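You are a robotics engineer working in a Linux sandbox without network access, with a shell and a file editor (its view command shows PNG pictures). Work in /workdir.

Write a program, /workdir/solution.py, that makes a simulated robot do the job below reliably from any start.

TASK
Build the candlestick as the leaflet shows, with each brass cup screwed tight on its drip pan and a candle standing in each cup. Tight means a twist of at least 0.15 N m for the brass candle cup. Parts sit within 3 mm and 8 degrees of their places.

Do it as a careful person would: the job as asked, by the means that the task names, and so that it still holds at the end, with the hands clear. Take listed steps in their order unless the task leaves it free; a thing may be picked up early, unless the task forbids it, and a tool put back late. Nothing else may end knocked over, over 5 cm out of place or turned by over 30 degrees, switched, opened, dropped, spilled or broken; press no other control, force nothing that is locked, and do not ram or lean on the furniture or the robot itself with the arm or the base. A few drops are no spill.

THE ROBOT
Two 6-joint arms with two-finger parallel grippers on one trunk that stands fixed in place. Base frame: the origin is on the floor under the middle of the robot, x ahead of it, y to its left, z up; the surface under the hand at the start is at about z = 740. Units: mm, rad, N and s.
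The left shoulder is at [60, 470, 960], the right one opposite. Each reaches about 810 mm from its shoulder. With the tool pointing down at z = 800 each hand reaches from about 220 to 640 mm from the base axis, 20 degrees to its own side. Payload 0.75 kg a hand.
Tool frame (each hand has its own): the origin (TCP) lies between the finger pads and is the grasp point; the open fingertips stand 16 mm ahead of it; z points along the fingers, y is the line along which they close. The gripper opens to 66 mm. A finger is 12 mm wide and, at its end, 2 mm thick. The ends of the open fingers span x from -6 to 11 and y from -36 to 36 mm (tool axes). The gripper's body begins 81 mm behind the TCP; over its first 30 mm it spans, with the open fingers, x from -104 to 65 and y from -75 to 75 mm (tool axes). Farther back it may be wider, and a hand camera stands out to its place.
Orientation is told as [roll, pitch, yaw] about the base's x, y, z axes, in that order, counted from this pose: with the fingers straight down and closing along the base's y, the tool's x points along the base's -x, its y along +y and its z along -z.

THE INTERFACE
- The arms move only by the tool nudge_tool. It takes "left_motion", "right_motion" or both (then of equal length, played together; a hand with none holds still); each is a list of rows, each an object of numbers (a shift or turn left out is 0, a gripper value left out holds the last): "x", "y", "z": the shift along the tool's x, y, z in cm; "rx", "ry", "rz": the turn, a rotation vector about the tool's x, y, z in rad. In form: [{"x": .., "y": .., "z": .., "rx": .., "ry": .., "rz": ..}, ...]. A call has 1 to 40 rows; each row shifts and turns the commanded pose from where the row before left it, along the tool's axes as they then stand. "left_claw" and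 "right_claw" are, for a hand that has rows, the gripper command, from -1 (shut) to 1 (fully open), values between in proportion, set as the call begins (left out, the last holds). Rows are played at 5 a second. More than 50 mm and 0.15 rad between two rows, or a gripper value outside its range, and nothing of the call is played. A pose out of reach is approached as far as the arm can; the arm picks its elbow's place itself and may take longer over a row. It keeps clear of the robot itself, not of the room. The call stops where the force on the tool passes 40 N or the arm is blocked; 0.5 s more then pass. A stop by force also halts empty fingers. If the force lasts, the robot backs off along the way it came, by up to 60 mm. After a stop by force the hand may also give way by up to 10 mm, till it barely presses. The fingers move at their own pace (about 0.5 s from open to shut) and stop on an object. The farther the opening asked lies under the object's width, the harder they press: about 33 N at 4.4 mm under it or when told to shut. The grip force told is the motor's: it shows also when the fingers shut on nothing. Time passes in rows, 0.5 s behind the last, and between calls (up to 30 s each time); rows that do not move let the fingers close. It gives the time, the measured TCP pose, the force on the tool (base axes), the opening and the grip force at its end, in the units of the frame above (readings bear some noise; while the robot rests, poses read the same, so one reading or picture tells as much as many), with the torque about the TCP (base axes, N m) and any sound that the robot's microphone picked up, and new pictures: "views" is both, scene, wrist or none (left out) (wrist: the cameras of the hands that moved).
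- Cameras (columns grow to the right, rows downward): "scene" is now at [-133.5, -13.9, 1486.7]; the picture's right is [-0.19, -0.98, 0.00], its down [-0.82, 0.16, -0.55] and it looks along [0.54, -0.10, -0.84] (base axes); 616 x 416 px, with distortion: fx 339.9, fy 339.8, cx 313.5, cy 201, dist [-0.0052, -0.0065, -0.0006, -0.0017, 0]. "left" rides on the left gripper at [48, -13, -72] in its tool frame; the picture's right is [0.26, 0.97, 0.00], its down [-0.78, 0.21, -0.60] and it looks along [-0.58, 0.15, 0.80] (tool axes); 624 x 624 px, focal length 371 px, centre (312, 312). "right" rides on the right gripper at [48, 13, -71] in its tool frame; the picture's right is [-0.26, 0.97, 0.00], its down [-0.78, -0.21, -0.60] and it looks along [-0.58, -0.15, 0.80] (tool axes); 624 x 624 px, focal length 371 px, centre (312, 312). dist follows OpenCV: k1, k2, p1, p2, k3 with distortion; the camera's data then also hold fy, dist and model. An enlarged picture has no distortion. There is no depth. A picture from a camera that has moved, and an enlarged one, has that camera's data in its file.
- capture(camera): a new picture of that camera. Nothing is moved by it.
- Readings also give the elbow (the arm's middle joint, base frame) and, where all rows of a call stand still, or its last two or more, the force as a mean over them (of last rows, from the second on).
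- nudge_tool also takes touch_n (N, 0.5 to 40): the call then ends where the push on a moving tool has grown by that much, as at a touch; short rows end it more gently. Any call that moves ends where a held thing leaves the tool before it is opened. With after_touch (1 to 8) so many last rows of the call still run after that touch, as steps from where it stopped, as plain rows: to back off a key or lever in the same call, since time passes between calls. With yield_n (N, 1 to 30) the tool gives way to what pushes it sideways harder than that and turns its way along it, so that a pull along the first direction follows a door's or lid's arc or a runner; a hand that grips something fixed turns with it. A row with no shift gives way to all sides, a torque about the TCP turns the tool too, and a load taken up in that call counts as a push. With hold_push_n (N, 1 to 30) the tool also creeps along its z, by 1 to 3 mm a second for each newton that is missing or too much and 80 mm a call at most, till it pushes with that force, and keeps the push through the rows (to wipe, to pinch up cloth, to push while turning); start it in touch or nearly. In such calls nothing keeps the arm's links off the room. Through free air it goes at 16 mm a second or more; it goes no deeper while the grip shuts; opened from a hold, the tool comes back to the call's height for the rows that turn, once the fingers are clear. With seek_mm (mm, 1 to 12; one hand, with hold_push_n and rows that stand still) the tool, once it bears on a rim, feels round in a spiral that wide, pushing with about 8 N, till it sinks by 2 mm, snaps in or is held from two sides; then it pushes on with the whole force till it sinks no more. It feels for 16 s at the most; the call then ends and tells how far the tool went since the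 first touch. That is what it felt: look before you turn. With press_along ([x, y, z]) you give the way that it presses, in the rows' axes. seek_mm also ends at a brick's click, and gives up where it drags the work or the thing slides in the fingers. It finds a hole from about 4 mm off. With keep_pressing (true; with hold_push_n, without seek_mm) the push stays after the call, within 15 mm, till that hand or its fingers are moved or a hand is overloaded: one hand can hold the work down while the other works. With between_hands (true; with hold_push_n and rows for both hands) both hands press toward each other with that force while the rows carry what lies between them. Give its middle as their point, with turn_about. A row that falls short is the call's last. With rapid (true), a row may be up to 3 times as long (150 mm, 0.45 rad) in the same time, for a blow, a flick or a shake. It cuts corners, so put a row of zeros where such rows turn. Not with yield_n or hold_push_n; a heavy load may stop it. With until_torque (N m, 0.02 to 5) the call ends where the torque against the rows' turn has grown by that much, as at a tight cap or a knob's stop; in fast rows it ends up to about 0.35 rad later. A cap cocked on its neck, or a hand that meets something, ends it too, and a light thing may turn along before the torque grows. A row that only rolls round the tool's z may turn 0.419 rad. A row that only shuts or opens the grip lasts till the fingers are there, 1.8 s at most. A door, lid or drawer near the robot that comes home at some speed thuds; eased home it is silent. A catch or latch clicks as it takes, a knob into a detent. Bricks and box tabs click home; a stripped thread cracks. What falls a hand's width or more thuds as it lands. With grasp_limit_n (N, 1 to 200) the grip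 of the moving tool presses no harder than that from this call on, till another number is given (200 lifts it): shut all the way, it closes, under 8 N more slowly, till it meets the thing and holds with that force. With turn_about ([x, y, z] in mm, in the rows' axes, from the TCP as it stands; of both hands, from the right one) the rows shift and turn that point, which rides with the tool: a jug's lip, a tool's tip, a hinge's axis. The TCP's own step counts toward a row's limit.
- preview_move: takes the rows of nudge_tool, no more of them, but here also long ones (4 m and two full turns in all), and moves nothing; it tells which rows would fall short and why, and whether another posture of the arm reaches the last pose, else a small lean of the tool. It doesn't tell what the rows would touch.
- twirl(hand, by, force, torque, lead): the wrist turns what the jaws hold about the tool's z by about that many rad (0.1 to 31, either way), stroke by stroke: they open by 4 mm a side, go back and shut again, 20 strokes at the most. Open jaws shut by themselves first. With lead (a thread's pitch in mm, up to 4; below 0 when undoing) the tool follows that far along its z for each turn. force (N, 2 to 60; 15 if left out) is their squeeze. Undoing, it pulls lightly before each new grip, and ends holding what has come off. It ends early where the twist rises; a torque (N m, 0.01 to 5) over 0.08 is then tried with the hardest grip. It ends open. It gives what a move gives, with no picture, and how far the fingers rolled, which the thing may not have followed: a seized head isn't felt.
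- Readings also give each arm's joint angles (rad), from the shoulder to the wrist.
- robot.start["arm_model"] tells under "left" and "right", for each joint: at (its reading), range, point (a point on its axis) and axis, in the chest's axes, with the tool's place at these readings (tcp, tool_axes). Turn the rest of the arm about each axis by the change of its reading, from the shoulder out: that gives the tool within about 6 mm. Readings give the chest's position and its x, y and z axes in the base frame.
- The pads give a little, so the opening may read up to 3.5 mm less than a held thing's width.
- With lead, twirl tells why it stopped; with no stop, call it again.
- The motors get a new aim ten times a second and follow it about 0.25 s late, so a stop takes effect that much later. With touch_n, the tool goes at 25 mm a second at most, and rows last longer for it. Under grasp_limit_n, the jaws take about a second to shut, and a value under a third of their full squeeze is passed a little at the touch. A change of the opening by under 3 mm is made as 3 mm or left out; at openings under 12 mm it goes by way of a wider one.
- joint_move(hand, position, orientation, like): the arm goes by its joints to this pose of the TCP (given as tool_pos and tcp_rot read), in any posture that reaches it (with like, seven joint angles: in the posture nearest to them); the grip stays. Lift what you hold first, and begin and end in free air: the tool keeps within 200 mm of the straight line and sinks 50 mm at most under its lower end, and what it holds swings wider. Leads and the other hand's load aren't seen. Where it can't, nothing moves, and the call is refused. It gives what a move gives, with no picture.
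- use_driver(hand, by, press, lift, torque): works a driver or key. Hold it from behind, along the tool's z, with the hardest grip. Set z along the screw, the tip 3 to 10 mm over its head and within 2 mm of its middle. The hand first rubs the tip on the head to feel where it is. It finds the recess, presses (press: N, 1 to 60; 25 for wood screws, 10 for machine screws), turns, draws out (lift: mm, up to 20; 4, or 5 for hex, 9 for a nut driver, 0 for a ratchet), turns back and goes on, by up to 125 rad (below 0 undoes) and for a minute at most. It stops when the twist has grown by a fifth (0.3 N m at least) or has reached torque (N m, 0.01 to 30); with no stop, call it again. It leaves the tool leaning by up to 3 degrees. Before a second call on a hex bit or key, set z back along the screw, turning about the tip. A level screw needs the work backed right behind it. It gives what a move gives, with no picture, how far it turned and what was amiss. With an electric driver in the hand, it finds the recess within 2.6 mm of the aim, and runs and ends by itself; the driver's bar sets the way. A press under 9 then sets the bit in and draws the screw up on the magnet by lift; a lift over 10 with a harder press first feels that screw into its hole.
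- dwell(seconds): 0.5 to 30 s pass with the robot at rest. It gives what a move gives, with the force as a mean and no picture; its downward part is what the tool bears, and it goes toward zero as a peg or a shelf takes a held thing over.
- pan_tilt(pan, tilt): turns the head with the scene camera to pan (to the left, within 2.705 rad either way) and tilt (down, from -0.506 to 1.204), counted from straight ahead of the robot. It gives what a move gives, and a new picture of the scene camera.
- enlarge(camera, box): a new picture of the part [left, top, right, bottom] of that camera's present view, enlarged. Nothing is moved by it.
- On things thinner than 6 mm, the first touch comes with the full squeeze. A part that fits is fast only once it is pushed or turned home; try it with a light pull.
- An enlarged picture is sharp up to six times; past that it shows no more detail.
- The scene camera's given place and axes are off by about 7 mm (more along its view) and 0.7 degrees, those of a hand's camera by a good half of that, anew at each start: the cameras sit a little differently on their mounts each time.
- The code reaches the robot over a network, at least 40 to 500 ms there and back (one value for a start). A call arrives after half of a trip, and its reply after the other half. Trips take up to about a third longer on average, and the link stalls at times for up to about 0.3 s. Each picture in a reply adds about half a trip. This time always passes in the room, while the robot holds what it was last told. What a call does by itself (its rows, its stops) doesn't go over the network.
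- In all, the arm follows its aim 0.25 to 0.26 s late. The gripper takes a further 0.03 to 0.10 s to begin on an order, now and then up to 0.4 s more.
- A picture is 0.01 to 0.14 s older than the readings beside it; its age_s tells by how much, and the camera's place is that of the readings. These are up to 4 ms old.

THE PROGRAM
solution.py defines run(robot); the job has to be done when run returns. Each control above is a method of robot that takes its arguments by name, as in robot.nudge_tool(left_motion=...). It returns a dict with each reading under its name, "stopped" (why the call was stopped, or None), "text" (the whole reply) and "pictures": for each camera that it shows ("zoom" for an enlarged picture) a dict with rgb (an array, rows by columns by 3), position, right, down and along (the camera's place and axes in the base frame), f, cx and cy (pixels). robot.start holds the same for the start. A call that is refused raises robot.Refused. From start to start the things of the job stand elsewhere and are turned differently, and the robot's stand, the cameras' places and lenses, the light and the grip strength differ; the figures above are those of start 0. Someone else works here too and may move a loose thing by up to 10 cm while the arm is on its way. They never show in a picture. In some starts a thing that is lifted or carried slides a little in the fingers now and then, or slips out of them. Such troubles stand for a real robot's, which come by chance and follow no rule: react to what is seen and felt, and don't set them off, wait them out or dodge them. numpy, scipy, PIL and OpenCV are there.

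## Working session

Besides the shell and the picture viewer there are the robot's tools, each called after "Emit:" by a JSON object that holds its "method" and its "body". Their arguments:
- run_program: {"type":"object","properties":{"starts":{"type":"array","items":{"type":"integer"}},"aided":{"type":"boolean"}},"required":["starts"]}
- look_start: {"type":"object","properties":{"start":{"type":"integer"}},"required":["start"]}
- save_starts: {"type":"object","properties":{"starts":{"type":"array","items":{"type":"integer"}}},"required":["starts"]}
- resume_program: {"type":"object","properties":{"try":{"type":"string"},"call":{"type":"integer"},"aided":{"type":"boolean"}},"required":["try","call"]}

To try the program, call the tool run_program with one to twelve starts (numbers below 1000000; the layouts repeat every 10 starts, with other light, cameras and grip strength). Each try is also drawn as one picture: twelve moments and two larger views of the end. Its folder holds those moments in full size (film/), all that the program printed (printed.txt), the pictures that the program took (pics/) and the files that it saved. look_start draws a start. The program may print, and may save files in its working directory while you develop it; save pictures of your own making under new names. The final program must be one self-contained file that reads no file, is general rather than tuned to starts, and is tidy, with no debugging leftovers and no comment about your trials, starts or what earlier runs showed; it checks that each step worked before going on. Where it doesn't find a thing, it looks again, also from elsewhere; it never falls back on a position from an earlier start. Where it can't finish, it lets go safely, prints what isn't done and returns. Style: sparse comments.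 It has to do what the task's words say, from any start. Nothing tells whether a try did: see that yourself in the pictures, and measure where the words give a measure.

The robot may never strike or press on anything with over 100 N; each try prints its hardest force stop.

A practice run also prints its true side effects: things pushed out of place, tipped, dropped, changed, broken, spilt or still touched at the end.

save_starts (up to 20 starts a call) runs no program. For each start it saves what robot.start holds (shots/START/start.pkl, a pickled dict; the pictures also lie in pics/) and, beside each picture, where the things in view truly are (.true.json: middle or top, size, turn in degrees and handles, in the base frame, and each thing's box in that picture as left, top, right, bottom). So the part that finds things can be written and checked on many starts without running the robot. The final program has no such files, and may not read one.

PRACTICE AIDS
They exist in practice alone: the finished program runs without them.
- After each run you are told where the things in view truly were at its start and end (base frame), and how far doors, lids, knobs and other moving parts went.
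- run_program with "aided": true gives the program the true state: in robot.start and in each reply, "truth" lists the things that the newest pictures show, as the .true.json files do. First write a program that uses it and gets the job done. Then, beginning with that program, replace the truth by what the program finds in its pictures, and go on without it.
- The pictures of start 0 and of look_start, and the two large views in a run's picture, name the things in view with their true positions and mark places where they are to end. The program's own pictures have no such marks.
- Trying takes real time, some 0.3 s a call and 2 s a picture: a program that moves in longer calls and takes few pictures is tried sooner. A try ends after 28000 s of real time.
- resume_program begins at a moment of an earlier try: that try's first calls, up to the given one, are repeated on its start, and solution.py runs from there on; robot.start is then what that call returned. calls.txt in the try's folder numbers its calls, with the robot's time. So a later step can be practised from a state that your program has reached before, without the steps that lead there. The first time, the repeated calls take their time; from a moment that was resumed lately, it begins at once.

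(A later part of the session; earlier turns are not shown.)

View /workdir/m.png

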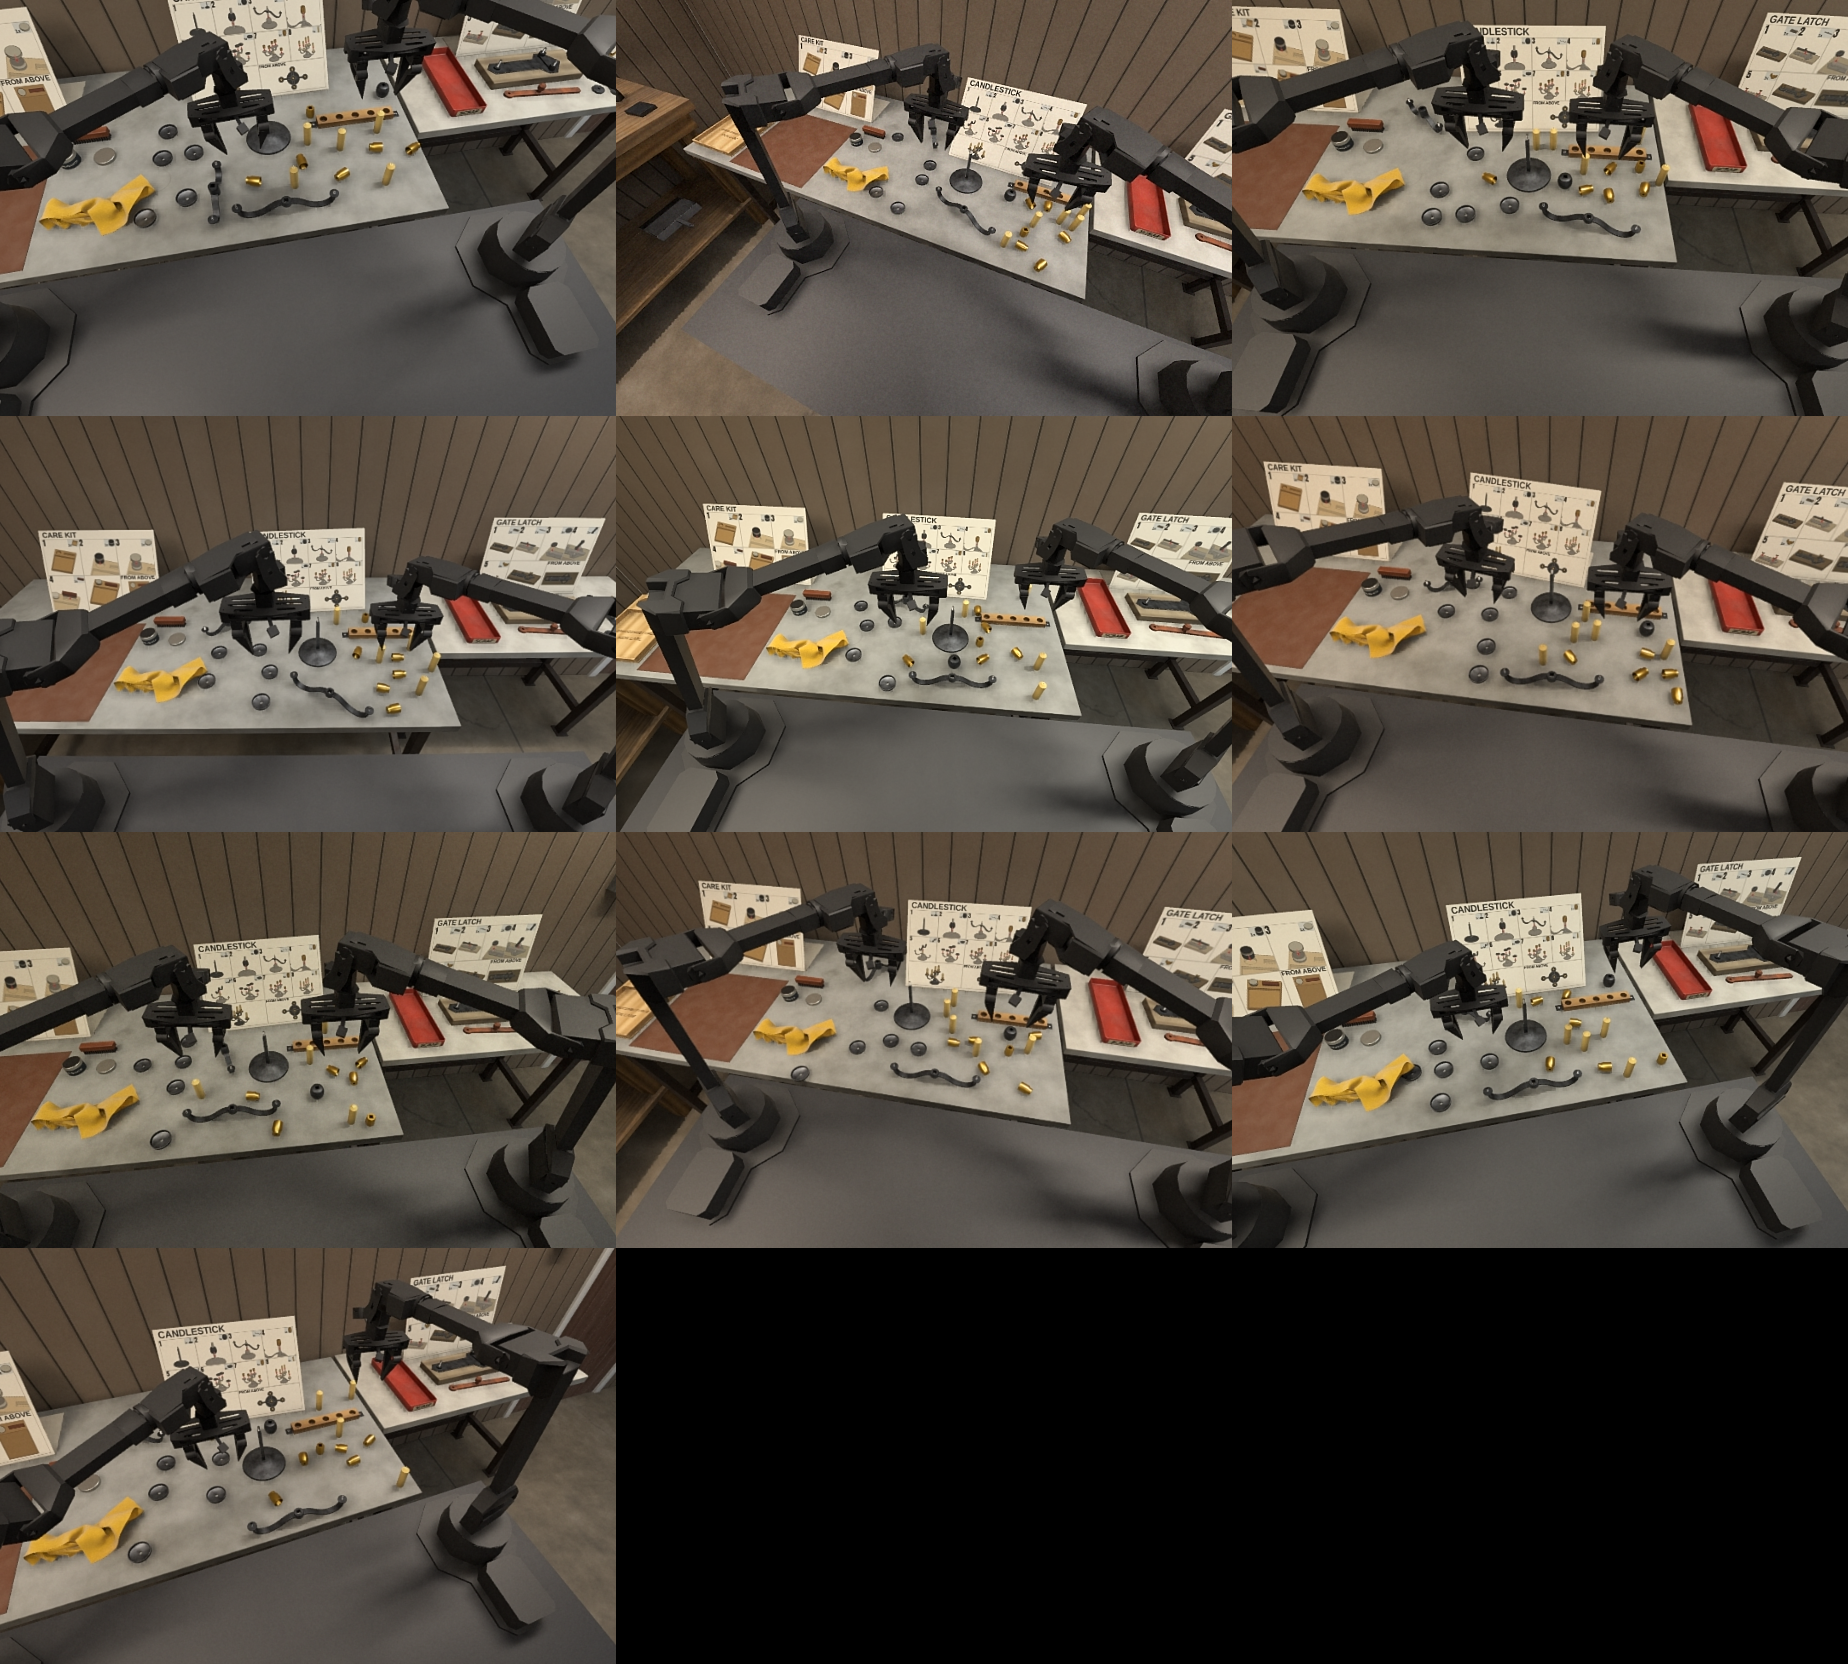

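```bash
cd /workdir; cat > solution.py <<'E'
import numpy as np, cv2
from scipy.spatial.transform import Rotation as Rot
from PIL import Image
def run(robot):
    print(robot.start.get('truth'))
    r=robot.joint_move(hand='left',position=[300,450,1050],orientation=[0,0,0]); print(r['text'])
    r=robot.joint_move(hand='right',position=[300,-450,1050],orientation=[0,0,0]); print(r['text'])
    r=robot.pan_tilt(pan=0,tilt=0.7); print(r['text'])
    p=r['pictures']['scene']
    def px(X):
        d=np.array(X)-p['position']
        return np.array([p['cx']+p['f']*d@p['right']/(d@p['along']),p['cy']+p['f']*d@p['down']/(d@p['along'])])
    c=px([780,-30,880])
    r=robot.enlarge(camera='scene',box=[int(c[0]-85),int(c[1]-65),int(c[0]+85),int(c[1]+65)]); print(r['text'], {k:v for k,v in r['pictures']['zoom'].items() if k!='rgb'}, r['pictures']['zoom']['rgb'].shape)
    for X in ([556,-28,800],[450,200,750],[450,-250,750],[330,0,750],[600,-280,750]):
        c=px(X)
        r=robot.enlarge(camera='scene',box=[int(c[0]-52),int(c[1]-52),int(c[0]+52),int(c[1]+52)])
    r=robot.joint_move(hand='right',position=[600,-60,1020],orientation=[0,-0.8,0]); print(r['text'])
    r=robot.capture(camera='right'); print(r['text'])
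E
```

```text
(no output)
```

Emit:
{"method": "run_program", "body": {"starts": [0], "aided": true}}

```text
start 0: the program ran to its end; ended at 12 s after 11 calls; force stops 0; side effects: none; picture: runs/003_start0/film.png
truly, at the start (base frame, mm): candlestick foot middle [556.0, -28.0, 819.0], turned -9.0 degrees; iron ball middle [675.0, -402.0, 760.0], turned 21.0 degrees; long candle arm middle [310.0, -45.0, 769.0], turned -90.0 degrees; brass spacer middle [622.0, -162.0, 757.0], turned -176.0 degrees; short candle arm middle [377.0, 124.0, 767.0], turned 175.0 degrees; drip pan middle [345.0, 299.0, 745.0], turned 69.0 degrees; beeswax candle middle [377.0, -75.0, 779.0], turned -37.0 degrees; drip pan middle [626.0, 253.0, 745.0], turned -19.0 degrees; beeswax candle middle [344.0, -313.0, 779.0], turned 104.0 degrees; drip pan middle [529.0, 264.0, 745.0], turned 25.0 degrees; beeswax candle middle [526.0, -342.0, 779.0], turned -162.0 degrees; drip pan middle [387.0, 200.0, 745.0], turned 64.0 degrees; beeswax candle middle [481.0, -221.0, 779.0], turned -45.0 degrees; drip pan middle [534.0, 181.0, 745.0], turned -3.0 degrees; beeswax candle middle [517.0, -134.0, 779.0], turned -18.0 degrees; brass candle cup middle [404.0, 29.0, 753.0], turned -19.0 degrees
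truly, at the end (base frame, mm): candlestick foot middle [556.0, -28.0, 819.0], turned -9.0 degrees; iron ball middle [675.0, -402.0, 760.0], turned 21.0 degrees; long candle arm middle [310.0, -45.0, 769.0], turned -90.0 degrees; brass spacer middle [622.0, -162.0, 757.0], turned -176.0 degrees; short candle arm middle [377.0, 124.0, 767.0], turned 175.0 degrees; drip pan middle [345.0, 299.0, 745.0], turned 69.0 degrees; beeswax candle middle [377.0, -75.0, 779.0], turned -37.0 degrees; drip pan middle [626.0, 253.0, 745.0], turned -19.0 degrees; beeswax candle middle [344.0, -313.0, 779.0], turned 104.0 degrees; drip pan middle [529.0, 264.0, 745.0], turned 25.0 degrees; beeswax candle middle [526.0, -342.0, 779.0], turned -162.0 degrees; drip pan middle [387.0, 200.0, 745.0], turned 64.0 degrees; beeswax candle middle [481.0, -221.0, 779.0], turned -45.0 degrees; drip pan middle [534.0, 181.0, 745.0], turned -3.0 degrees; beeswax candle middle [517.0, -134.0, 779.0], turned -18.0 degrees; brass candle cup middle [404.0, 29.0, 753.0], turned -19.0 degrees
1.1, 449.4, 1044.4]
left_tcp_rot: [0.004, 0.024, -0.002]
left_ft_force: [7.2, -1.4, 4.3]
left_wrist_torque: [-0.02, 0.24, -0.01]
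left_gripper_width: 66.0
left_grip_force: 0.1
left_joint angles: [0.087, -0.37, 0.0, 1.997, -0.002, 1.538, 0.084]
left_elbow: [7.1, 475.2, 1261.2]
right_tool_pos: [303.7, -447.9, 1045.1]
right_tcp_rot: [0.0, 0.021, 0.003]
right_ft_force: [8.3, 1.4, 2.8]
right_wrist_torque: [0.02, -0.26, -0.05]
right_gripper_width: 66.0
right_grip_force: 0.1
right_joint angles: [0.089, -0.361, 0.0, 1.99, 0.002, 1.536, 0.084]
right_elbow: [10.0, -474.0, 1261.9]
chest position: [0.0, 0.0, 960.0]
chest axes: [[1.0, -0.0001, 0.0], [0.0001, 1.0, 0.0], [0.0, 0.0, 1.0]]
head pan, tilt: [-0.187, 0.99]
time_s: 5.2
left_tool_pos: [300.9, 449.5, 1044.2]
left_tcp_rot: [0.004, 0.024, -0.002]
left_ft_force: [7.0, -1.1, 3.3]
left_wrist_torque: [0.03, 0.19, 0.04]
left_gripper_width: 66.0
left_grip_force: 0.0
left_joint angles: [0.087, -0.37, 0.0, 1.998, -0.002, 1.538, 0.084]
left_elbow: [7.1, 475.2, 1261.2]
right_tool_pos: [302.3, -449.3, 1044.2]
right_tcp_rot: [0.0, 0.023, 0.004]
right_ft_force: [7.3, 1.0, 1.9]
right_wrist_torque: [0.01, -0.24, -0.02]
right_gripper_width: 66.0
right_grip_force: 0.0
right_joint angles: [0.084, -0.365, 0.0, 1.995, 0.002, 1.536, 0.079]
right_elbow: [9.2, -474.1, 1260.9]
chest position: [0.0, 0.0, 960.0]
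chest axes: [[1.0, 0.0, 0.0], [0.0, 1.0, 0.0], [0.0, 0.0, 1.0]]
head pan, tilt: [-0.002, 0.7]
3.20 times; it has an f, cx and cy of its own {'position': array([-1.1590e+02, -1.0000e-01,  1.5108e+03]), 'right': array([-0.0015, -1.    ,  0.    ]), 'down': array([-0.6445,  0.001 , -0.7646]), 'along': array([ 0.7646, -0.0011, -0.6445]), 'f': 1088.7, 'cx': 280.1, 'cy': 304.7, 'age_s': 0.038} (417, 616, 3)
time_s: 11.0
left_tool_pos: [300.4, 449.7, 1044.1]
left_tcp_rot: [0.004, 0.023, -0.002]
left_ft_force: [5.3, -0.6, 1.1]
left_wrist_torque: [-0.01, 0.13, -0.01]
left_gripper_width: 66.0
left_grip_force: 0.1
left_joint angles: [0.086, -0.372, 0.0, 2.0, -0.002, 1.538, 0.084]
left_elbow: [7.1, 475.2, 1261.2]
right_tool_pos: [599.7, -61.5, 1014.6]
right_tcp_rot: [-0.009, -0.786, 0.003]
right_ft_force: [-2.0, -2.5, 1.7]
right_wrist_torque: [-0.12, 0.2, -0.09]
right_gripper_width: 66.0
right_grip_force: 0.0
right_joint angles: [0.799, 0.967, 0.0, 0.353, -0.564, 1.269, 0.813]
right_elbow: [256.0, -269.1, 1081.1]
chest position: [0.0, 0.0, 960.0]
chest axes: [[1.0, 0.0, 0.0], [0.0, 1.0, 0.0], [0.0, 0.0, 1.0]]
head pan, tilt: [-0.002, 0.7]
taken
```

```bash
cd /workdir; ls -R runs/003_start0; cat runs/003_start0/calls.txt; head -c 1500 runs/003_start0/printed.txt
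```

```text
runs/003_start0:
calls.txt
film
film.png
pics
printed.txt
solution.py

runs/003_start0/film:
00_0s.png
01_0s.png
02_5s.png
03_5s.png
04_5s.png
05_5s.png
06_11s.png
07_11s.png
08_11s.png
09_11s.png
10_12s.png
11_12s.png

runs/003_start0/pics:
000_left.json
000_left.png
000_right.json
000_right.png
000_scene.json
000_scene.png
003_scene.json
003_scene.png
004_zoom.json
004_zoom.png
005_zoom.json
005_zoom.png
006_zoom.json
006_zoom.png
007_zoom.json
007_zoom.png
008_zoom.json
008_zoom.png
009_zoom.json
009_zoom.png
012_right.json
012_right.png
1 2.1 s joint_move
2 3.7 s joint_move
3 5.2 s pan_tilt
4 5.7 s enlarge
5 6.1 s enlarge
6 6.6 s enlarge
7 7.0 s enlarge
8 7.5 s enlarge
9 8.0 s enlarge
10 11.0 s joint_move
11 11.3 s capture
[{'name': 'candlestick foot', 'centre': [556.0, -28.0, 819.0], 'size': [128.0, 128.0, 158.0], 'yaw': -9.0, 'tilt': 0, 'foot_top_z': [740.0, 897.0]}, {'name': 'iron ball', 'centre': [675.0, -402.0, 760.0], 'size': [41.0, 41.0, 40.0], 'yaw': 21.0, 'tilt': 0, 'foot_top_z': [740.0, 780.0]}, {'name': 'long candle arm', 'centre': [310.0, -45.0, 769.0], 'size': [260.0, 25.0, 57.0], 'yaw': -90.0, 'tilt': 0, 'foot_top_z': [740.0, 797.0]}, {'name': 'brass spacer', 'centre': [622.0, -162.0, 757.0], 'size': [26.0, 26.0, 34.0], 'yaw': -176.0, 'tilt': 0, 'foot_top_z': [740.0, 774.0]}, {'name': 'short candle arm', 'centre': [377.0, 124.0, 767.0], 'size': [188.0, 25.0, 55.0], 'yaw': 175.0, 'tilt': 0, 'foot_top_z': [740.0, 795.0]}, {'name': 'drip pan', 'centre': [345.0, 299.0, 745.0], 'size': [52.0, 52.0, 11.0], 'yaw': 69.0, 'tilt': 0, 'foot_top_z': [740.0, 751.0]}, {'name': 'beeswax candle', 'centre': [377.0, -75.0, 779.0], 'size': [21.0, 21.0, 79.0], 'yaw': -37.0, 'tilt': 0, 'foot_top_z': [740.0, 819.0]}, {'name': 'drip pan', 'centre': [626.0, 253.0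, 745.0], 'size': [52.0, 52.0, 11.0], 'yaw': -19.0, 'tilt': 0, 'foot_top_z': [740.0, 751.0]}, {'name': 'beeswax candle', 'centre': [344.0, -313.0, 779.0], 'size': [21.0, 21.0, 79.0], 'yaw': 104.0, 'tilt': 0, 'foot_top_z': [740.0, 819.0]}, {'name': 'drip pan', 'centre': [529.0, 264.0, 745.0], 'size': [52.0, 52.0, 11.0], 'yaw': 25.0, 'tilt': 0, 'foot_top_z': [740.0, 751.0]}, {'name': 'beeswax candle', 'centre': [526.0, -342.0, 779.0], 'size': [21.0
```

View /workdir/runs/003_start0/pics/004_zoom.png

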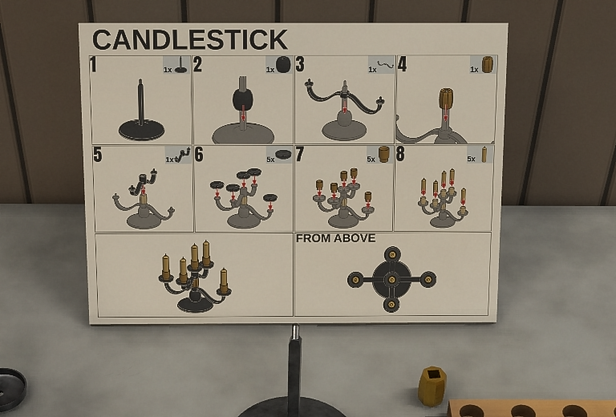

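View /workdir/runs/003_start0/pics/012_right.png

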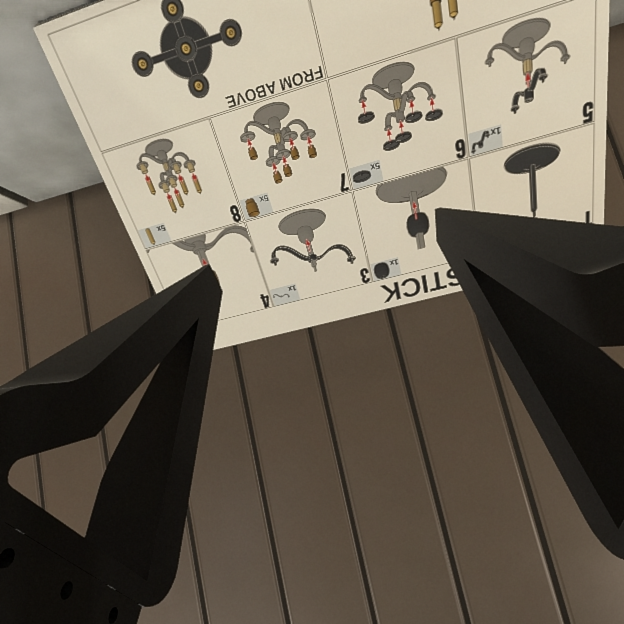

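View /workdir/runs/003_start0/film.png

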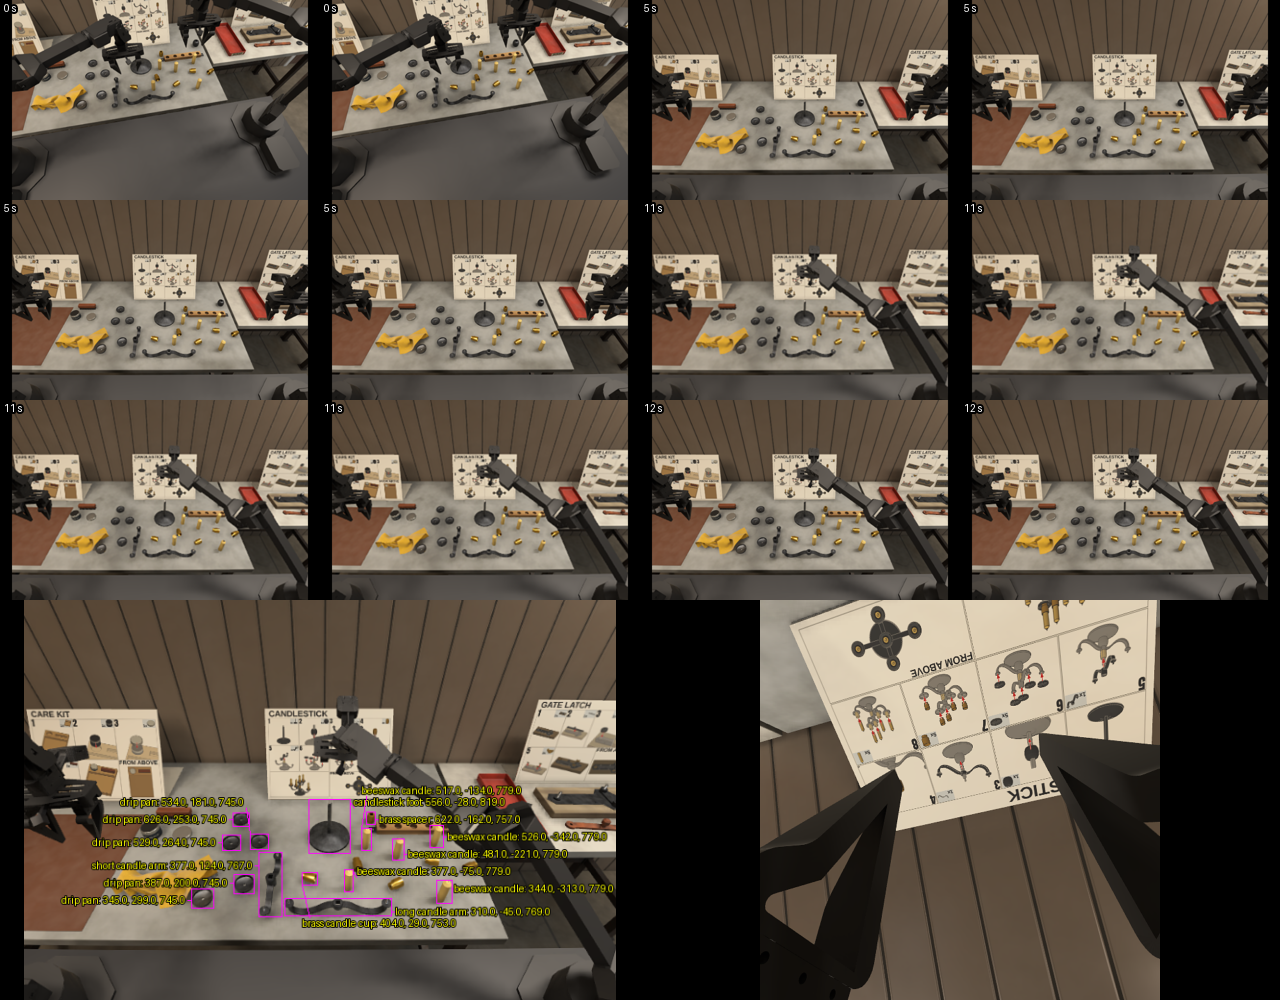

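```bash
cd /workdir; cat > mont.py <<'E'
import sys
from PIL import Image, ImageDraw
def mont(files,out='m.png',cols=3,scale=1.0,label=True):
    ims=[Image.open(f).convert('RGB') if isinstance(f,str) else Image.fromarray(f) for f in files]
    ims=[m.resize((int(m.width*scale),int(m.height*scale)),Image.LANCZOS) for m in ims]
    w=max(m.width for m in ims);h=max(m.height for m in ims)
    W=Image.new('RGB',(w*min(cols,len(ims)),h*((len(ims)+cols-1)//cols)))
    for i,m in enumerate(ims):
        if label and isinstance(files[i],str): ImageDraw.Draw(m).text((3,3),files[i].split('/')[-1],fill=(0,255,255))
        W.paste(m,((i%cols)*w,(i//cols)*h))
    W.save(out)
if __name__=='__main__':
    mont(sys.argv[3:],cols=int(sys.argv[1]),scale=float(sys.argv[2]))
E
python3 mont.py 3 1 runs/003_start0/pics/003_scene.png runs/003_start0/pics/00[5-9]_zoom.png
```

```text
(no output)
```

View /workdir/m.png

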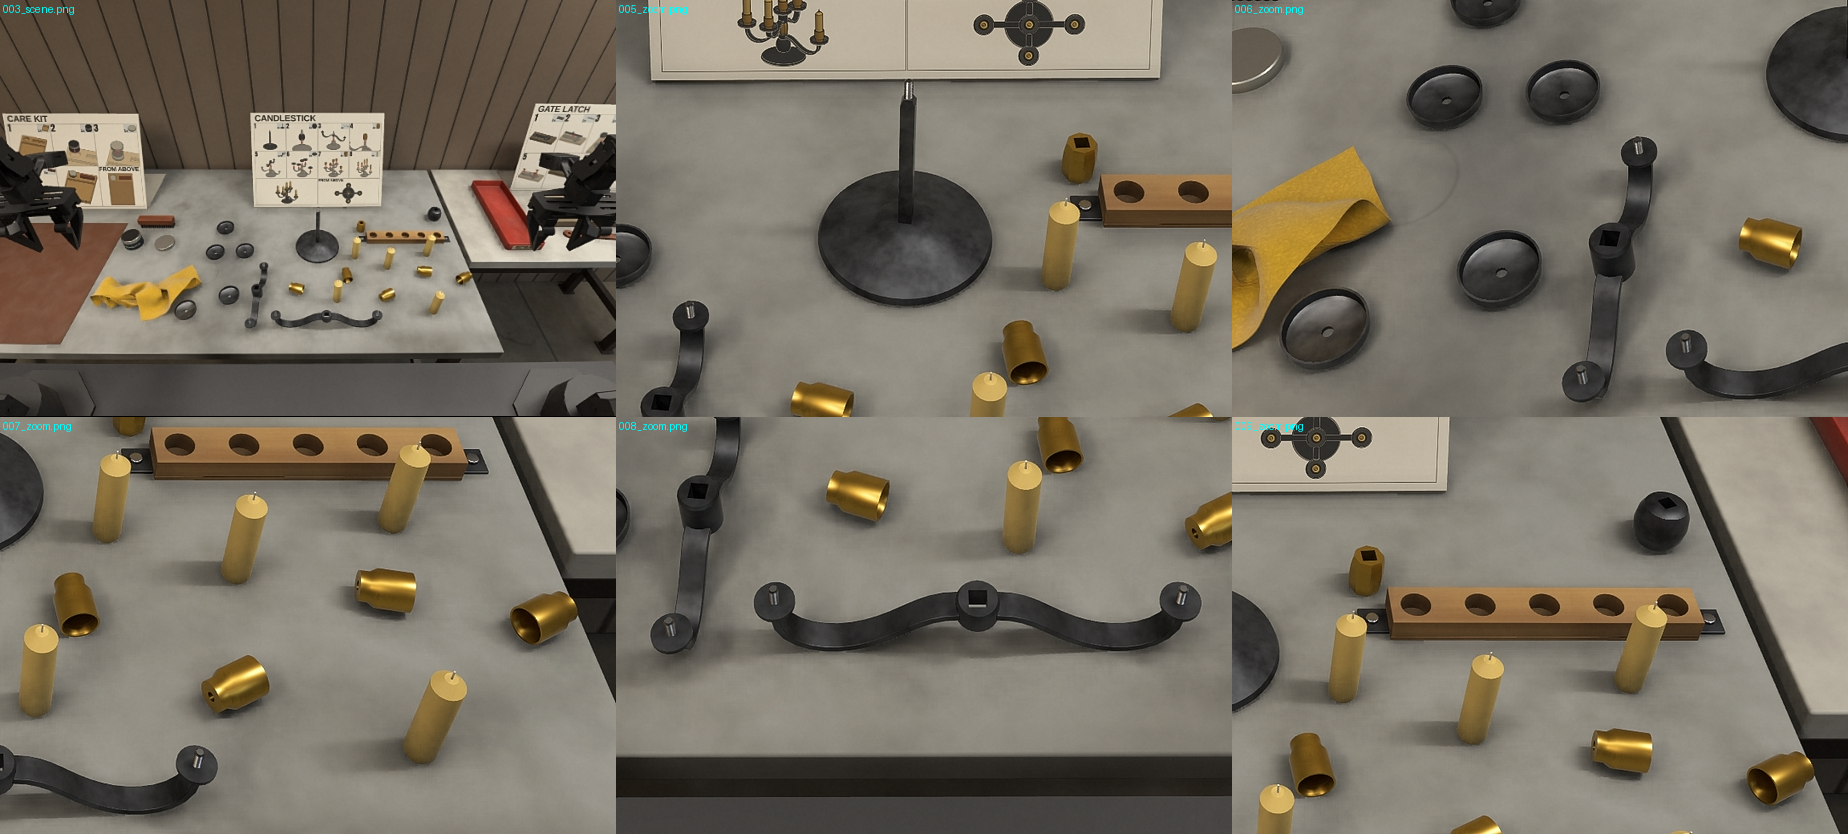

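```bash
cd /workdir
mkdir -p dev; cat > dev/base0.py <<'E'
import numpy as np, cv2, pickle, time, os
from scipy.spatial.transform import Rotation as Rot
R0=np.diag([-1.,1,-1])
def rot_of(rpy): return Rot.from_euler('xyz',rpy).as_matrix()@R0
def rpy_of(R): return Rot.from_matrix(R@R0).as_euler('xyz')
def pose(r,h): return np.array(r[h+'_tool_pos'],float),rot_of(r[h+'_tcp_rot'])
def px(p,X):
    d=np.array(X,float)-p['position']
    return np.stack([p['cx']+p['f']*(d@p['right'])/(d@p['along']),p['cy']+p['f']*(d@p['down'])/(d@p['along'])],-1)
def row(d,w=(0,0,0)): return dict(x=d[0]/10,y=d[1]/10,z=d[2]/10,rx=w[0],ry=w[1],rz=w[2])
def brief(r,h): return f"t{r['time_s']} p{r[h+'_tool_pos']} r{r[h+'_tcp_rot']} F{r[h+'_ft_force']} T{r[h+'_wrist_torque']} w{r[h+'_gripper_width']} g{r[h+'_grip_force']} {r['stopped']}"
E
cat dev/base0.py > solution.py; cat >> solution.py <<'E'
def run(robot):
    print(os.getcwd(), os.path.exists('/workdir/dev'), os.cpu_count(), cv2.__version__)
    t0=time.time()
    log=[]
    h='right'
    robot.joint_move(hand='left',position=[300,450,1050],orientation=[0,0,0])
    r=robot.joint_move(hand=h,position=[500,-60,950],orientation=[0,0,0]); print(brief(r,h))
    for i in range(3):
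        r=robot.dwell(seconds=1); print(brief(r,h))
    def step(d,n=1,still=0,pic=False):
        r=robot.nudge_tool(right_motion=[row(np.array(d)/n)]*n+[row([0,0,0])]*still,**({'views':'wrist'} if pic else {}))
        print(d,n,still,brief(r,h))
        if pic: log.append(r)
        return r
    step([0,0,0],pic=True)
    for ax in range(3):
        e=np.eye(3)[ax]
        for k in range(5): step(e*1)
        step(e*0,1,5,True)
        for k in range(5): step(-e*1)
        step(e*0,1,5,True)
        step(e*20,2); step(-e*20,2); step(e*0,1,5,True)
        step(-e*20,2); step(e*20,2); step(e*0,1,5,True)
    print('real',time.time()-t0)
    print(robot.preview_move(right_motion=[row([-400,0,0])])['text'])
    pickle.dump(log,open('log.pkl','wb'))
E
```

```text
(no output)
```

Emit:
{"method": "run_program", "body": {"starts": [0]}}

```text
start 0: the program crashed; ended at 3 s after 2 calls; force stops 0; side effects: none; picture: runs/004_start0/film.png
truly, at the start (base frame, mm): candlestick foot middle [556.0, -28.0, 819.0], turned -9.0 degrees; iron ball middle [675.0, -402.0, 760.0], turned 21.0 degrees; long candle arm middle [310.0, -45.0, 769.0], turned -90.0 degrees; brass spacer middle [622.0, -162.0, 757.0], turned -176.0 degrees; short candle arm middle [377.0, 124.0, 767.0], turned 175.0 degrees; drip pan middle [345.0, 299.0, 745.0], turned 69.0 degrees; beeswax candle middle [377.0, -75.0, 779.0], turned -37.0 degrees; drip pan middle [626.0, 253.0, 745.0], turned -19.0 degrees; beeswax candle middle [344.0, -313.0, 779.0], turned 104.0 degrees; drip pan middle [529.0, 264.0, 745.0], turned 25.0 degrees; beeswax candle middle [526.0, -342.0, 779.0], turned -162.0 degrees; drip pan middle [387.0, 200.0, 745.0], turned 64.0 degrees; beeswax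 candle middle [481.0, -221.0, 779.0], turned -45.0 degrees; drip pan middle [534.0, 181.0, 745.0], turned -3.0 degrees; beeswax candle middle [517.0, -134.0, 779.0], turned -18.0 degrees; brass candle cup middle [404.0, 29.0, 753.0], turned -19.0 degrees
truly, at the end (base frame, mm): candlestick foot middle [556.0, -28.0, 819.0], turned -9.0 degrees; iron ball middle [675.0, -402.0, 760.0], turned 21.0 degrees; long candle arm middle [310.0, -45.0, 769.0], turned -90.0 degrees; brass spacer middle [622.0, -162.0, 757.0], turned -176.0 degrees; short candle arm middle [377.0, 124.0, 767.0], turned 175.0 degrees; drip pan middle [345.0, 299.0, 745.0], turned 69.0 degrees; beeswax candle middle [377.0, -75.0, 779.0], turned -37.0 degrees; drip pan middle [626.0, 253.0, 745.0], turned -19.0 degrees; beeswax candle middle [344.0, -313.0, 779.0], turned 104.0 degrees; drip pan middle [529.0, 264.0, 745.0], turned 25.0 degrees; beeswax candle middle [526.0, -342.0, 779.0], turned -162.0 degrees; drip pan middle [387.0, 200.0, 745.0], turned 64.0 degrees; beeswax candle middle [481.0, -221.0, 779.0], turned -45.0 degrees; drip pan middle [534.0, 181.0, 745.0], turned -3.0 degrees; beeswax candle middle [517.0, -134.0, 779.0], turned -18.0 degrees; brass candle cup middle [404.0, 29.0, 753.0], turned -19.0 degrees
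/workdir/runs/004_start0 True 2 4.12.0
Traceback (most recent call last):
  File "solution.py", line 18, in run
    r=robot.joint_move(hand=h,position=[500,-60,950],orientation=[0,0,0]); print(brief(r,h))
Refused: it found no way there; nothing moved
```

```bash
cd /workdir; ls runs/*/ | tail -12; cat runs/004*/printed.txt | cut -c1-170
```

```text
film.png
pics
printed.txt
solution.py

runs/004_start0/:
calls.txt
film
film.png
pics
printed.txt
solution.py
/workdir/runs/004_start0 True 2 4.12.0
Traceback (most recent call last):
  File "solution.py", line 18, in run
    r=robot.joint_move(hand=h,position=[500,-60,950],orientation=[0,0,0]); print(brief(r,h))
Refused: it found no way there; nothing moved
```

```bash
cd /workdir; cat >> dev/base0.py <<'E'
SH={'left':np.array([60.,470,960]),'right':np.array([60.,-470,960])}
LA,LB,LT=305.9,300.,200.
CT=np.array([[0,0,1.],[0,1,0],[-1,0,0]])
def Rx(a): c,s=np.cos(a),np.sin(a); return np.array([[1,0,0],[0,c,-s],[0,s,c]])
def Ry(a): c,s=np.cos(a),np.sin(a); return np.array([[c,0,s],[0,1,0],[-s,0,c]])
def Rz(a): c,s=np.cos(a),np.sin(a); return np.array([[c,-s,0],[s,c,0],[0,0,1]])
def fk(h,q):
    s=1 if h=='right' else -1
    A=Rz(s*q[0]); e=SH[h]+A@Ry(q[1]+0.1974-np.pi/2)@[LA,0,0]
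    B=A@Ry(q[1]+q[3]-np.pi/2); w=e+B@[LB,0,0]
    R=B@Rx(s*q[4])@Ry(q[5])@Rx(s*q[6])@CT
    return w+LT*R[:,2],R
def ik(h,p,R):
    s=1 if h=='right' else -1
    w=np.array(p)-LT*R[:,2]-SH[h]; d=np.linalg.norm(w)
    if d>LA+LB-0.5: return None
    az=np.arctan2(w[1],w[0]); el=np.arcsin(w[2]/d)
    a=np.arccos((LA*LA+d*d-LB*LB)/(2*LA*d)); b=np.pi-np.arccos((LA*LA+LB*LB-d*d)/(2*LA*LB))
    q1=np.pi/2-0.1974-el-a; q3=b+0.1974
    M=(Rz(az)@Ry(q1+q3-np.pi/2)).T@R@CT.T
    return np.array([s*az,q1,0,q3,s*np.arctan2(M[1,0],-M[2,0]),np.arccos(np.clip(M[0,0],-1,1)),s*np.arctan2(M[0,1],M[0,2])])
def tool_rot(az,tilt): return Rz(az)@Ry(-tilt)@R0
E
cat > t1.py <<'E'
exec(open('dev/base0.py').read())
import json
for s in range(8):
    d=pickle.load(open(f'shots/{s}/start.pkl','rb'))
    for h in('left','right'):
        p,R=pose(d,h); q=d['arm_model'][h]['at']; p2,R2=fk(h,q)
        pic=d['pictures'][h]
        C=np.stack([pic['right'],pic['down'],pic['along']],1)
        T=json.load(open(f'shots/{s}/pics/000_{h}.true.json'))['things']
        e=[]
        for t in T:
            b=t['box']
            if min(b)>0 and max(b)<623 and t['size'][0]<60: e.append(np.array([(b[0]+b[2])/2,(b[1]+b[3])/2])-px(pic,t['centre']))
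        print(s,h,(p2-p).round(1),np.abs(ik(h,p,R)-q).max().round(3),(R.T@(pic['position']-p)).round(1),Rot.from_matrix(R.T@C).as_rotvec().round(3),np.median(e,0).round(1) if e else '',np.std(e,0).round(1) if e else '')
E
python3 t1.py
```

```text
Traceback (most recent call last):
  File "/workdir/t1.py", line 12, in <module>
    b=t['box']
      ~^^^^^^^
KeyError: 'box'
```

```bash
cd /workdir; sed -i "s/b=t\['box'\]/b=t.get('box',[0])/" t1.py; python3 t1.py
```

```text
0 left [ 0.1 -0.4 -0.5] 0.001 [ 49.7 -13.1 -71.7] [-0.542 -0.419  1.263] [ 5.9 20.7] [9.7 7.6]
0 right [ 0.2  0.1 -0.5] 0.002 [ 47.6  13.2 -71.8] [-0.446 -0.582  1.759] [-13.6   1.8] [6.3 5.8]
1 left [ 0.3 -0.2 -0.3] 0.001 [ 47.5 -13.8 -71.7] [-0.544 -0.42   1.264] [-1.   6.4] [3.8 2.6]
1 right [ 0.1  0.4 -0.4] 0.002 [ 48.9  12.6 -72.7] [-0.448 -0.582  1.761] [ -1.7 -18.3] [5.5 5. ]
2 left [ 0.1 -0.1 -0.3] 0.001 [ 49.4 -13.2 -71.9] [-0.542 -0.417  1.262] [ -1.2 -15.7] [5.5 7.7]
2 right [ 0.2  0.2 -0.3] 0.001 [ 48.7  13.3 -72.9] [-0.448 -0.582  1.758] [ 8.2 21.6] [3.4 3.2]
3 left [-0.1 -0.3 -0.4] 0.001 [ 47.2 -12.2 -71.6] [-0.545 -0.418  1.264] [-15.8  15.1] [3.6 3.6]
3 right [ 0.2  0.4 -0.5] 0.003 [ 48.1  12.1 -72.6] [-0.448 -0.583  1.759] [-6.9 23. ] [1.7 1.8]
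4 left [ 0.1 -0.3 -0.4] 0.002 [ 49.3 -13.  -71.9] [-0.544 -0.418  1.264] [10.1  9.5] [2.1 1.9]
4 right [ 0.2  0.4 -0.3] 0.002 [ 48.   13.5 -72.7] [-0.447 -0.583  1.76 ] [25.8 -9.8] [4.3 4.9]
5 left [ 0.  -0.3 -0.6] 0.002 [ 47.2 -11.5 -71.3] [-0.546 -0.418  1.265] [ 8.4 -8.3] [15.4 16.5]
5 right [ 0.1  0.4 -0.5] 0.002 [ 47.9  12.1 -72.8] [-0.45  -0.583  1.76 ] [  3.3 -15.6] [4.5 7.2]
6 left [ 0.1 -0.2 -0.5] 0.002 [ 47.4 -11.4 -71.7] [-0.542 -0.418  1.266] [-11.1 -14.3] [6.4 6.2]
6 right [ 0.   0.4 -0.4] 0.002 [ 48.2  12.2 -72.9] [-0.446 -0.583  1.76 ] [ 9.  17.3] [1.3 2.5]
7 left [ 0.2 -0.4 -0.4] 0.002 [ 49.7 -12.1 -71.5] [-0.542 -0.418  1.263] [  9.4 -16.2] [5.2 5.6]
7 right [ 0.3  0.2 -0.7] 0.002 [ 47.3  13.2 -72.7] [-0.447 -0.582  1.759] [-8.5 15.9] [4.9 3.8]
```

```bash
cd /workdir; cat >> dev/base0.py <<'E'
class Arm:
    def __init__(s,robot,h):
        s.robot,s.h=robot,h; s.r=robot.start; s.p,s.R=pose(s.r,h)
    def jm(s,p,R):
        s.r=s.robot.joint_move(hand=s.h,position=list(map(float,p)),orientation=list(rpy_of(R))); s.p,s.R=np.array(p,float),R
        print('jm',brief(s.r,s.h)); return s.r
    def go(s,p,R=None,step=25,still=0,claw=None,quiet=False,**kw):
        R=s.R if R is None else R; p=np.array(p,float)
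        w=Rot.from_matrix(s.R.T@R).as_rotvec()
        n=int(max(1,np.ceil(np.linalg.norm(p-s.p)/step),np.ceil(np.linalg.norm(w)/0.12)))
        rows=[];Rc=s.R
        for i in range(n):
            rows.append(row(Rc.T@(p-s.p)/n,w/n)); Rc=Rc@Rot.from_rotvec(w/n).as_matrix()
        rows+=[row([0,0,0])]*still
        if claw is not None: kw[s.h+'_claw']=claw
        s.r=s.robot.nudge_tool(**{s.h+'_motion':rows},**kw); s.p,s.R=p,R
        if not quiet: print('go',p.round(1),brief(s.r,s.h))
        if s.r['stopped']: s.p,s.R=pose(s.r,s.h)
        return s.r
E
cat dev/base0.py > solution.py; cat >> solution.py <<'E'
def run(robot):
    t0=time.time()
    log=[]
    L,A=Arm(robot,'left'),Arm(robot,'right')
    L.jm([300,450,1050],R0)
    az=np.arctan2(442,496); R=tool_rot(az,0.3)
    P=np.array([400,-200,900.])
    A.jm(P,R)
    for i in range(2): print(brief(robot.dwell(seconds=1),'right'))
    def pic(): log.append(A.go(A.p,still=4,views='wrist'))
    pic()
    for ax in range(3):
        e=np.eye(3)[ax]
        for k in range(4): A.go(A.p+e)
        pic()
        for k in range(4): A.go(A.p-e)
        pic()
        A.go(P+e*30);A.go(P);pic()
        A.go(P-e*30);A.go(P);pic()
    print('real',time.time()-t0)
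    pickle.dump(log,open('log.pkl','wb'))
    R=tool_rot(az,0.8); G=np.array([556,-28,860.])
    A.go(G-R[:,2]*80,R,views='wrist')
    A.go(G,views='both')
    A.go(G,claw=-1,still=3,views='wrist')
    A.go(G+[0,0,40],step=5,still=4,views='both')
    A.go(G+[0,0,100],step=10,still=4,views='both')
    print(brief(robot.dwell(seconds=3),'right'))
    A.go([400,-130,960],step=10,still=4,views='both')
    A.go(G+[-40,70,100],step=10,still=4,views='both')
    A.go(G+[-40,70,0],step=5,still=4,views='both')
    A.go(A.p,claw=1,still=3)
    A.go(A.p-R[:,2]*80,views='both')
    print('real',time.time()-t0)
E
```

```text
(no output)
```

Emit:
{"method": "run_program", "body": {"starts": [0], "aided": true}}

```text
start 0: the program ran to its end; ended at 108 s after 64 calls; force stops 1, the hardest at 40 N; side effects: none; picture: runs/005_start0/film.png
truly, at the start (base frame, mm): candlestick foot middle [556.0, -28.0, 819.0], turned -9.0 degrees; iron ball middle [675.0, -402.0, 760.0], turned 21.0 degrees; long candle arm middle [310.0, -45.0, 769.0], turned -90.0 degrees; brass spacer middle [622.0, -162.0, 757.0], turned -176.0 degrees; short candle arm middle [377.0, 124.0, 767.0], turned 175.0 degrees; drip pan middle [345.0, 299.0, 745.0], turned 69.0 degrees; beeswax candle middle [377.0, -75.0, 779.0], turned -37.0 degrees; drip pan middle [626.0, 253.0, 745.0], turned -19.0 degrees; beeswax candle middle [344.0, -313.0, 779.0], turned 104.0 degrees; drip pan middle [529.0, 264.0, 745.0], turned 25.0 degrees; beeswax candle middle [526.0, -342.0, 779.0], turned -162.0 degrees; drip pan middle [387.0, 200.0, 745.0], turned 64.0 degrees; beeswax candle middle [481.0, -221.0, 779.0], turned -45.0 degrees; drip pan middle [534.0, 181.0, 745.0], turned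 -3.0 degrees; beeswax candle middle [517.0, -134.0, 779.0], turned -18.0 degrees; brass candle cup middle [404.0, 29.0, 753.0], turned -19.0 degrees
truly, at the end (base frame, mm): candlestick foot middle [515.0, 38.0, 819.0], turned -48.0 degrees; long candle arm middle [310.0, -45.0, 769.0], turned -90.0 degrees; brass spacer middle [622.0, -162.0, 757.0], turned -176.0 degrees; short candle arm middle [377.0, 124.0, 767.0], turned 175.0 degrees; drip pan middle [345.0, 299.0, 745.0], turned 69.0 degrees; beeswax candle middle [377.0, -75.0, 779.0], turned -37.0 degrees; drip pan middle [626.0, 253.0, 745.0], turned -19.0 degrees; beeswax candle middle [344.0, -313.0, 779.0], turned 104.0 degrees; drip pan middle [529.0, 264.0, 745.0], turned 25.0 degrees; beeswax candle middle [526.0, -342.0, 779.0], turned -162.0 degrees; drip pan middle [387.0, 200.0, 745.0], turned 64.0 degrees; beeswax candle middle [481.0, -221.0, 779.0], turned -45.0 degrees; drip pan middle [534.0, 181.0, 745.0], turned -3.0 degrees; beeswax candle middle [512.0, -149.0, 779.0], turned 12.0 degrees; brass candle cup middle [404.0, 29.0, 753.0], turned -19.0 degrees; brass candle cup middle [382.0, -201.0, 753.0], turned 27.0 degrees
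 [ 400. -200.  930.] t64.9 p[395.8, -202.6, 909.4] r[0.003, -0.252, 0.731] F[-0.2, 0.7, -6.2] T[0.14, -0.12, -0.02] w66.0 g0.0 None
go [ 400. -200.  900.] t66.1 p[401.4, -200.2, 899.4] r[-0.002, -0.293, 0.731] F[1.8, 1.2, 4.2] T[-0.16, 0.15, 0.04] w66.0 g0.0 None
go [ 400. -200.  900.] t67.9 p[400.8, -200.3, 898.5] r[-0.002, -0.293, 0.731] F[0.5, 1.0, 4.1] T[-0.14, 0.14, 0.04] w66.0 g0.0 None
go [ 400. -200.  870.] t69.3 p[400.4, -201.3, 870.4] r[-0.002, -0.295, 0.729] F[2.1, 2.0, 3.9] T[-0.15, 0.16, 0.06] w66.0 g0.1 None
go [ 400. -200.  900.] t70.5 p[394.6, -204.9, 879.5] r[0.003, -0.249, 0.73] F[-0.3, 0.2, -6.2] T[0.14, -0.15, 0.0] w66.0 g0.1 None
go [ 400. -200.  900.] t72.3 p[394.9, -204.8, 880.8] r[0.003, -0.251, 0.73] F[0.1, 0.1, -6.0] T[0.15, -0.14, 0.0] w66.0 g0.1 None
real 84.43432354927063
go [513.2 -66.2 915.7] t74.9 p[508.1, -70.9, 905.7] r[-0.002, -0.771, 0.73] F[-7.7, -7.0, 1.3] T[-0.19, 0.15, 0.0] w66.0 g0.1 None
go [556. -28. 860.] t76.7 p[551.2, -31.9, 849.1] r[0.002, -0.778, 0.728] F[-10.3, -8.4, 0.7] T[0.14, -0.19, 0.0] w66.0 g0.1 None
go [556. -28. 860.] t79.0 p[554.0, -33.8, 848.1] r[-0.002, -0.775, 0.73] F[-12.0, -11.3, 1.4] T[0.28, -0.45, 0.04] w13.7 g32.9 None
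go [556. -28. 900.] t82.4 p[550.5, -36.8, 848.6] r[-0.002, -0.717, 0.726] F[5.0, 3.6, -11.5] T[0.25, -0.36, -0.01] w13.7 g33.2 None
go [556. -28. 960.] t85.0 p[543.2, -41.8, 851.3] r[0.0, -0.613, 0.726] F[-1.2, -0.4, 1.7] T[-0.21, 0.11, -0.03] w13.7 g33.3 stopped in row 8 (right hand): the arm was blocked; the commanded pose is now the measured one
t89.2 p[543.1, -41.8, 851.0] r[0.0, -0.614, 0.726] F[-3.2, -2.4, 1.2] T[-0.1, 0.02, 0.04] w13.7 g32.4 None
go [ 400. -130.  960.] t92.6 p[462.3, -98.1, 851.0] r[-0.007, -0.519, 0.726] F[-13.2, -12.8, 2.4] T[0.02, -0.21, 0.01] w13.2 g32.5 stopped in row 13 (right hand): the force on the tool passed its limit at 40 N (the readings are from after the stop); the commanded pose is now the measured one
go [516.  42. 960.] t97.5 p[514.3, 30.8, 918.0] r[-0.014, -0.455, 0.725] F[4.1, 3.5, -11.6] T[-0.35, 0.32, 0.01] w9.8 g32.7 None
go [516.  42. 860.] t103.5 p[516.5, 32.6, 851.4] r[-0.01, -0.51, 0.723] F[2.6, 3.7, 8.2] T[-0.42, 0.5, -0.01] w9.8 g33.3 None
go [516.  42. 860.] t106.2 p[516.5, 32.6, 851.6] r[-0.011, -0.51, 0.724] F[-1.3, -1.5, -0.1] T[0.09, -0.03, -0.01] w66.0 g0.0 None
go [473.2   3.8 915.7] t107.8 p[476.1, -4.9, 891.4] r[-0.014, -0.501, 0.722] F[11.5, 12.5, -1.5] T[-0.16, 0.19, -0.01] w66.0 g0.1 None
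real 139.87758445739746
```

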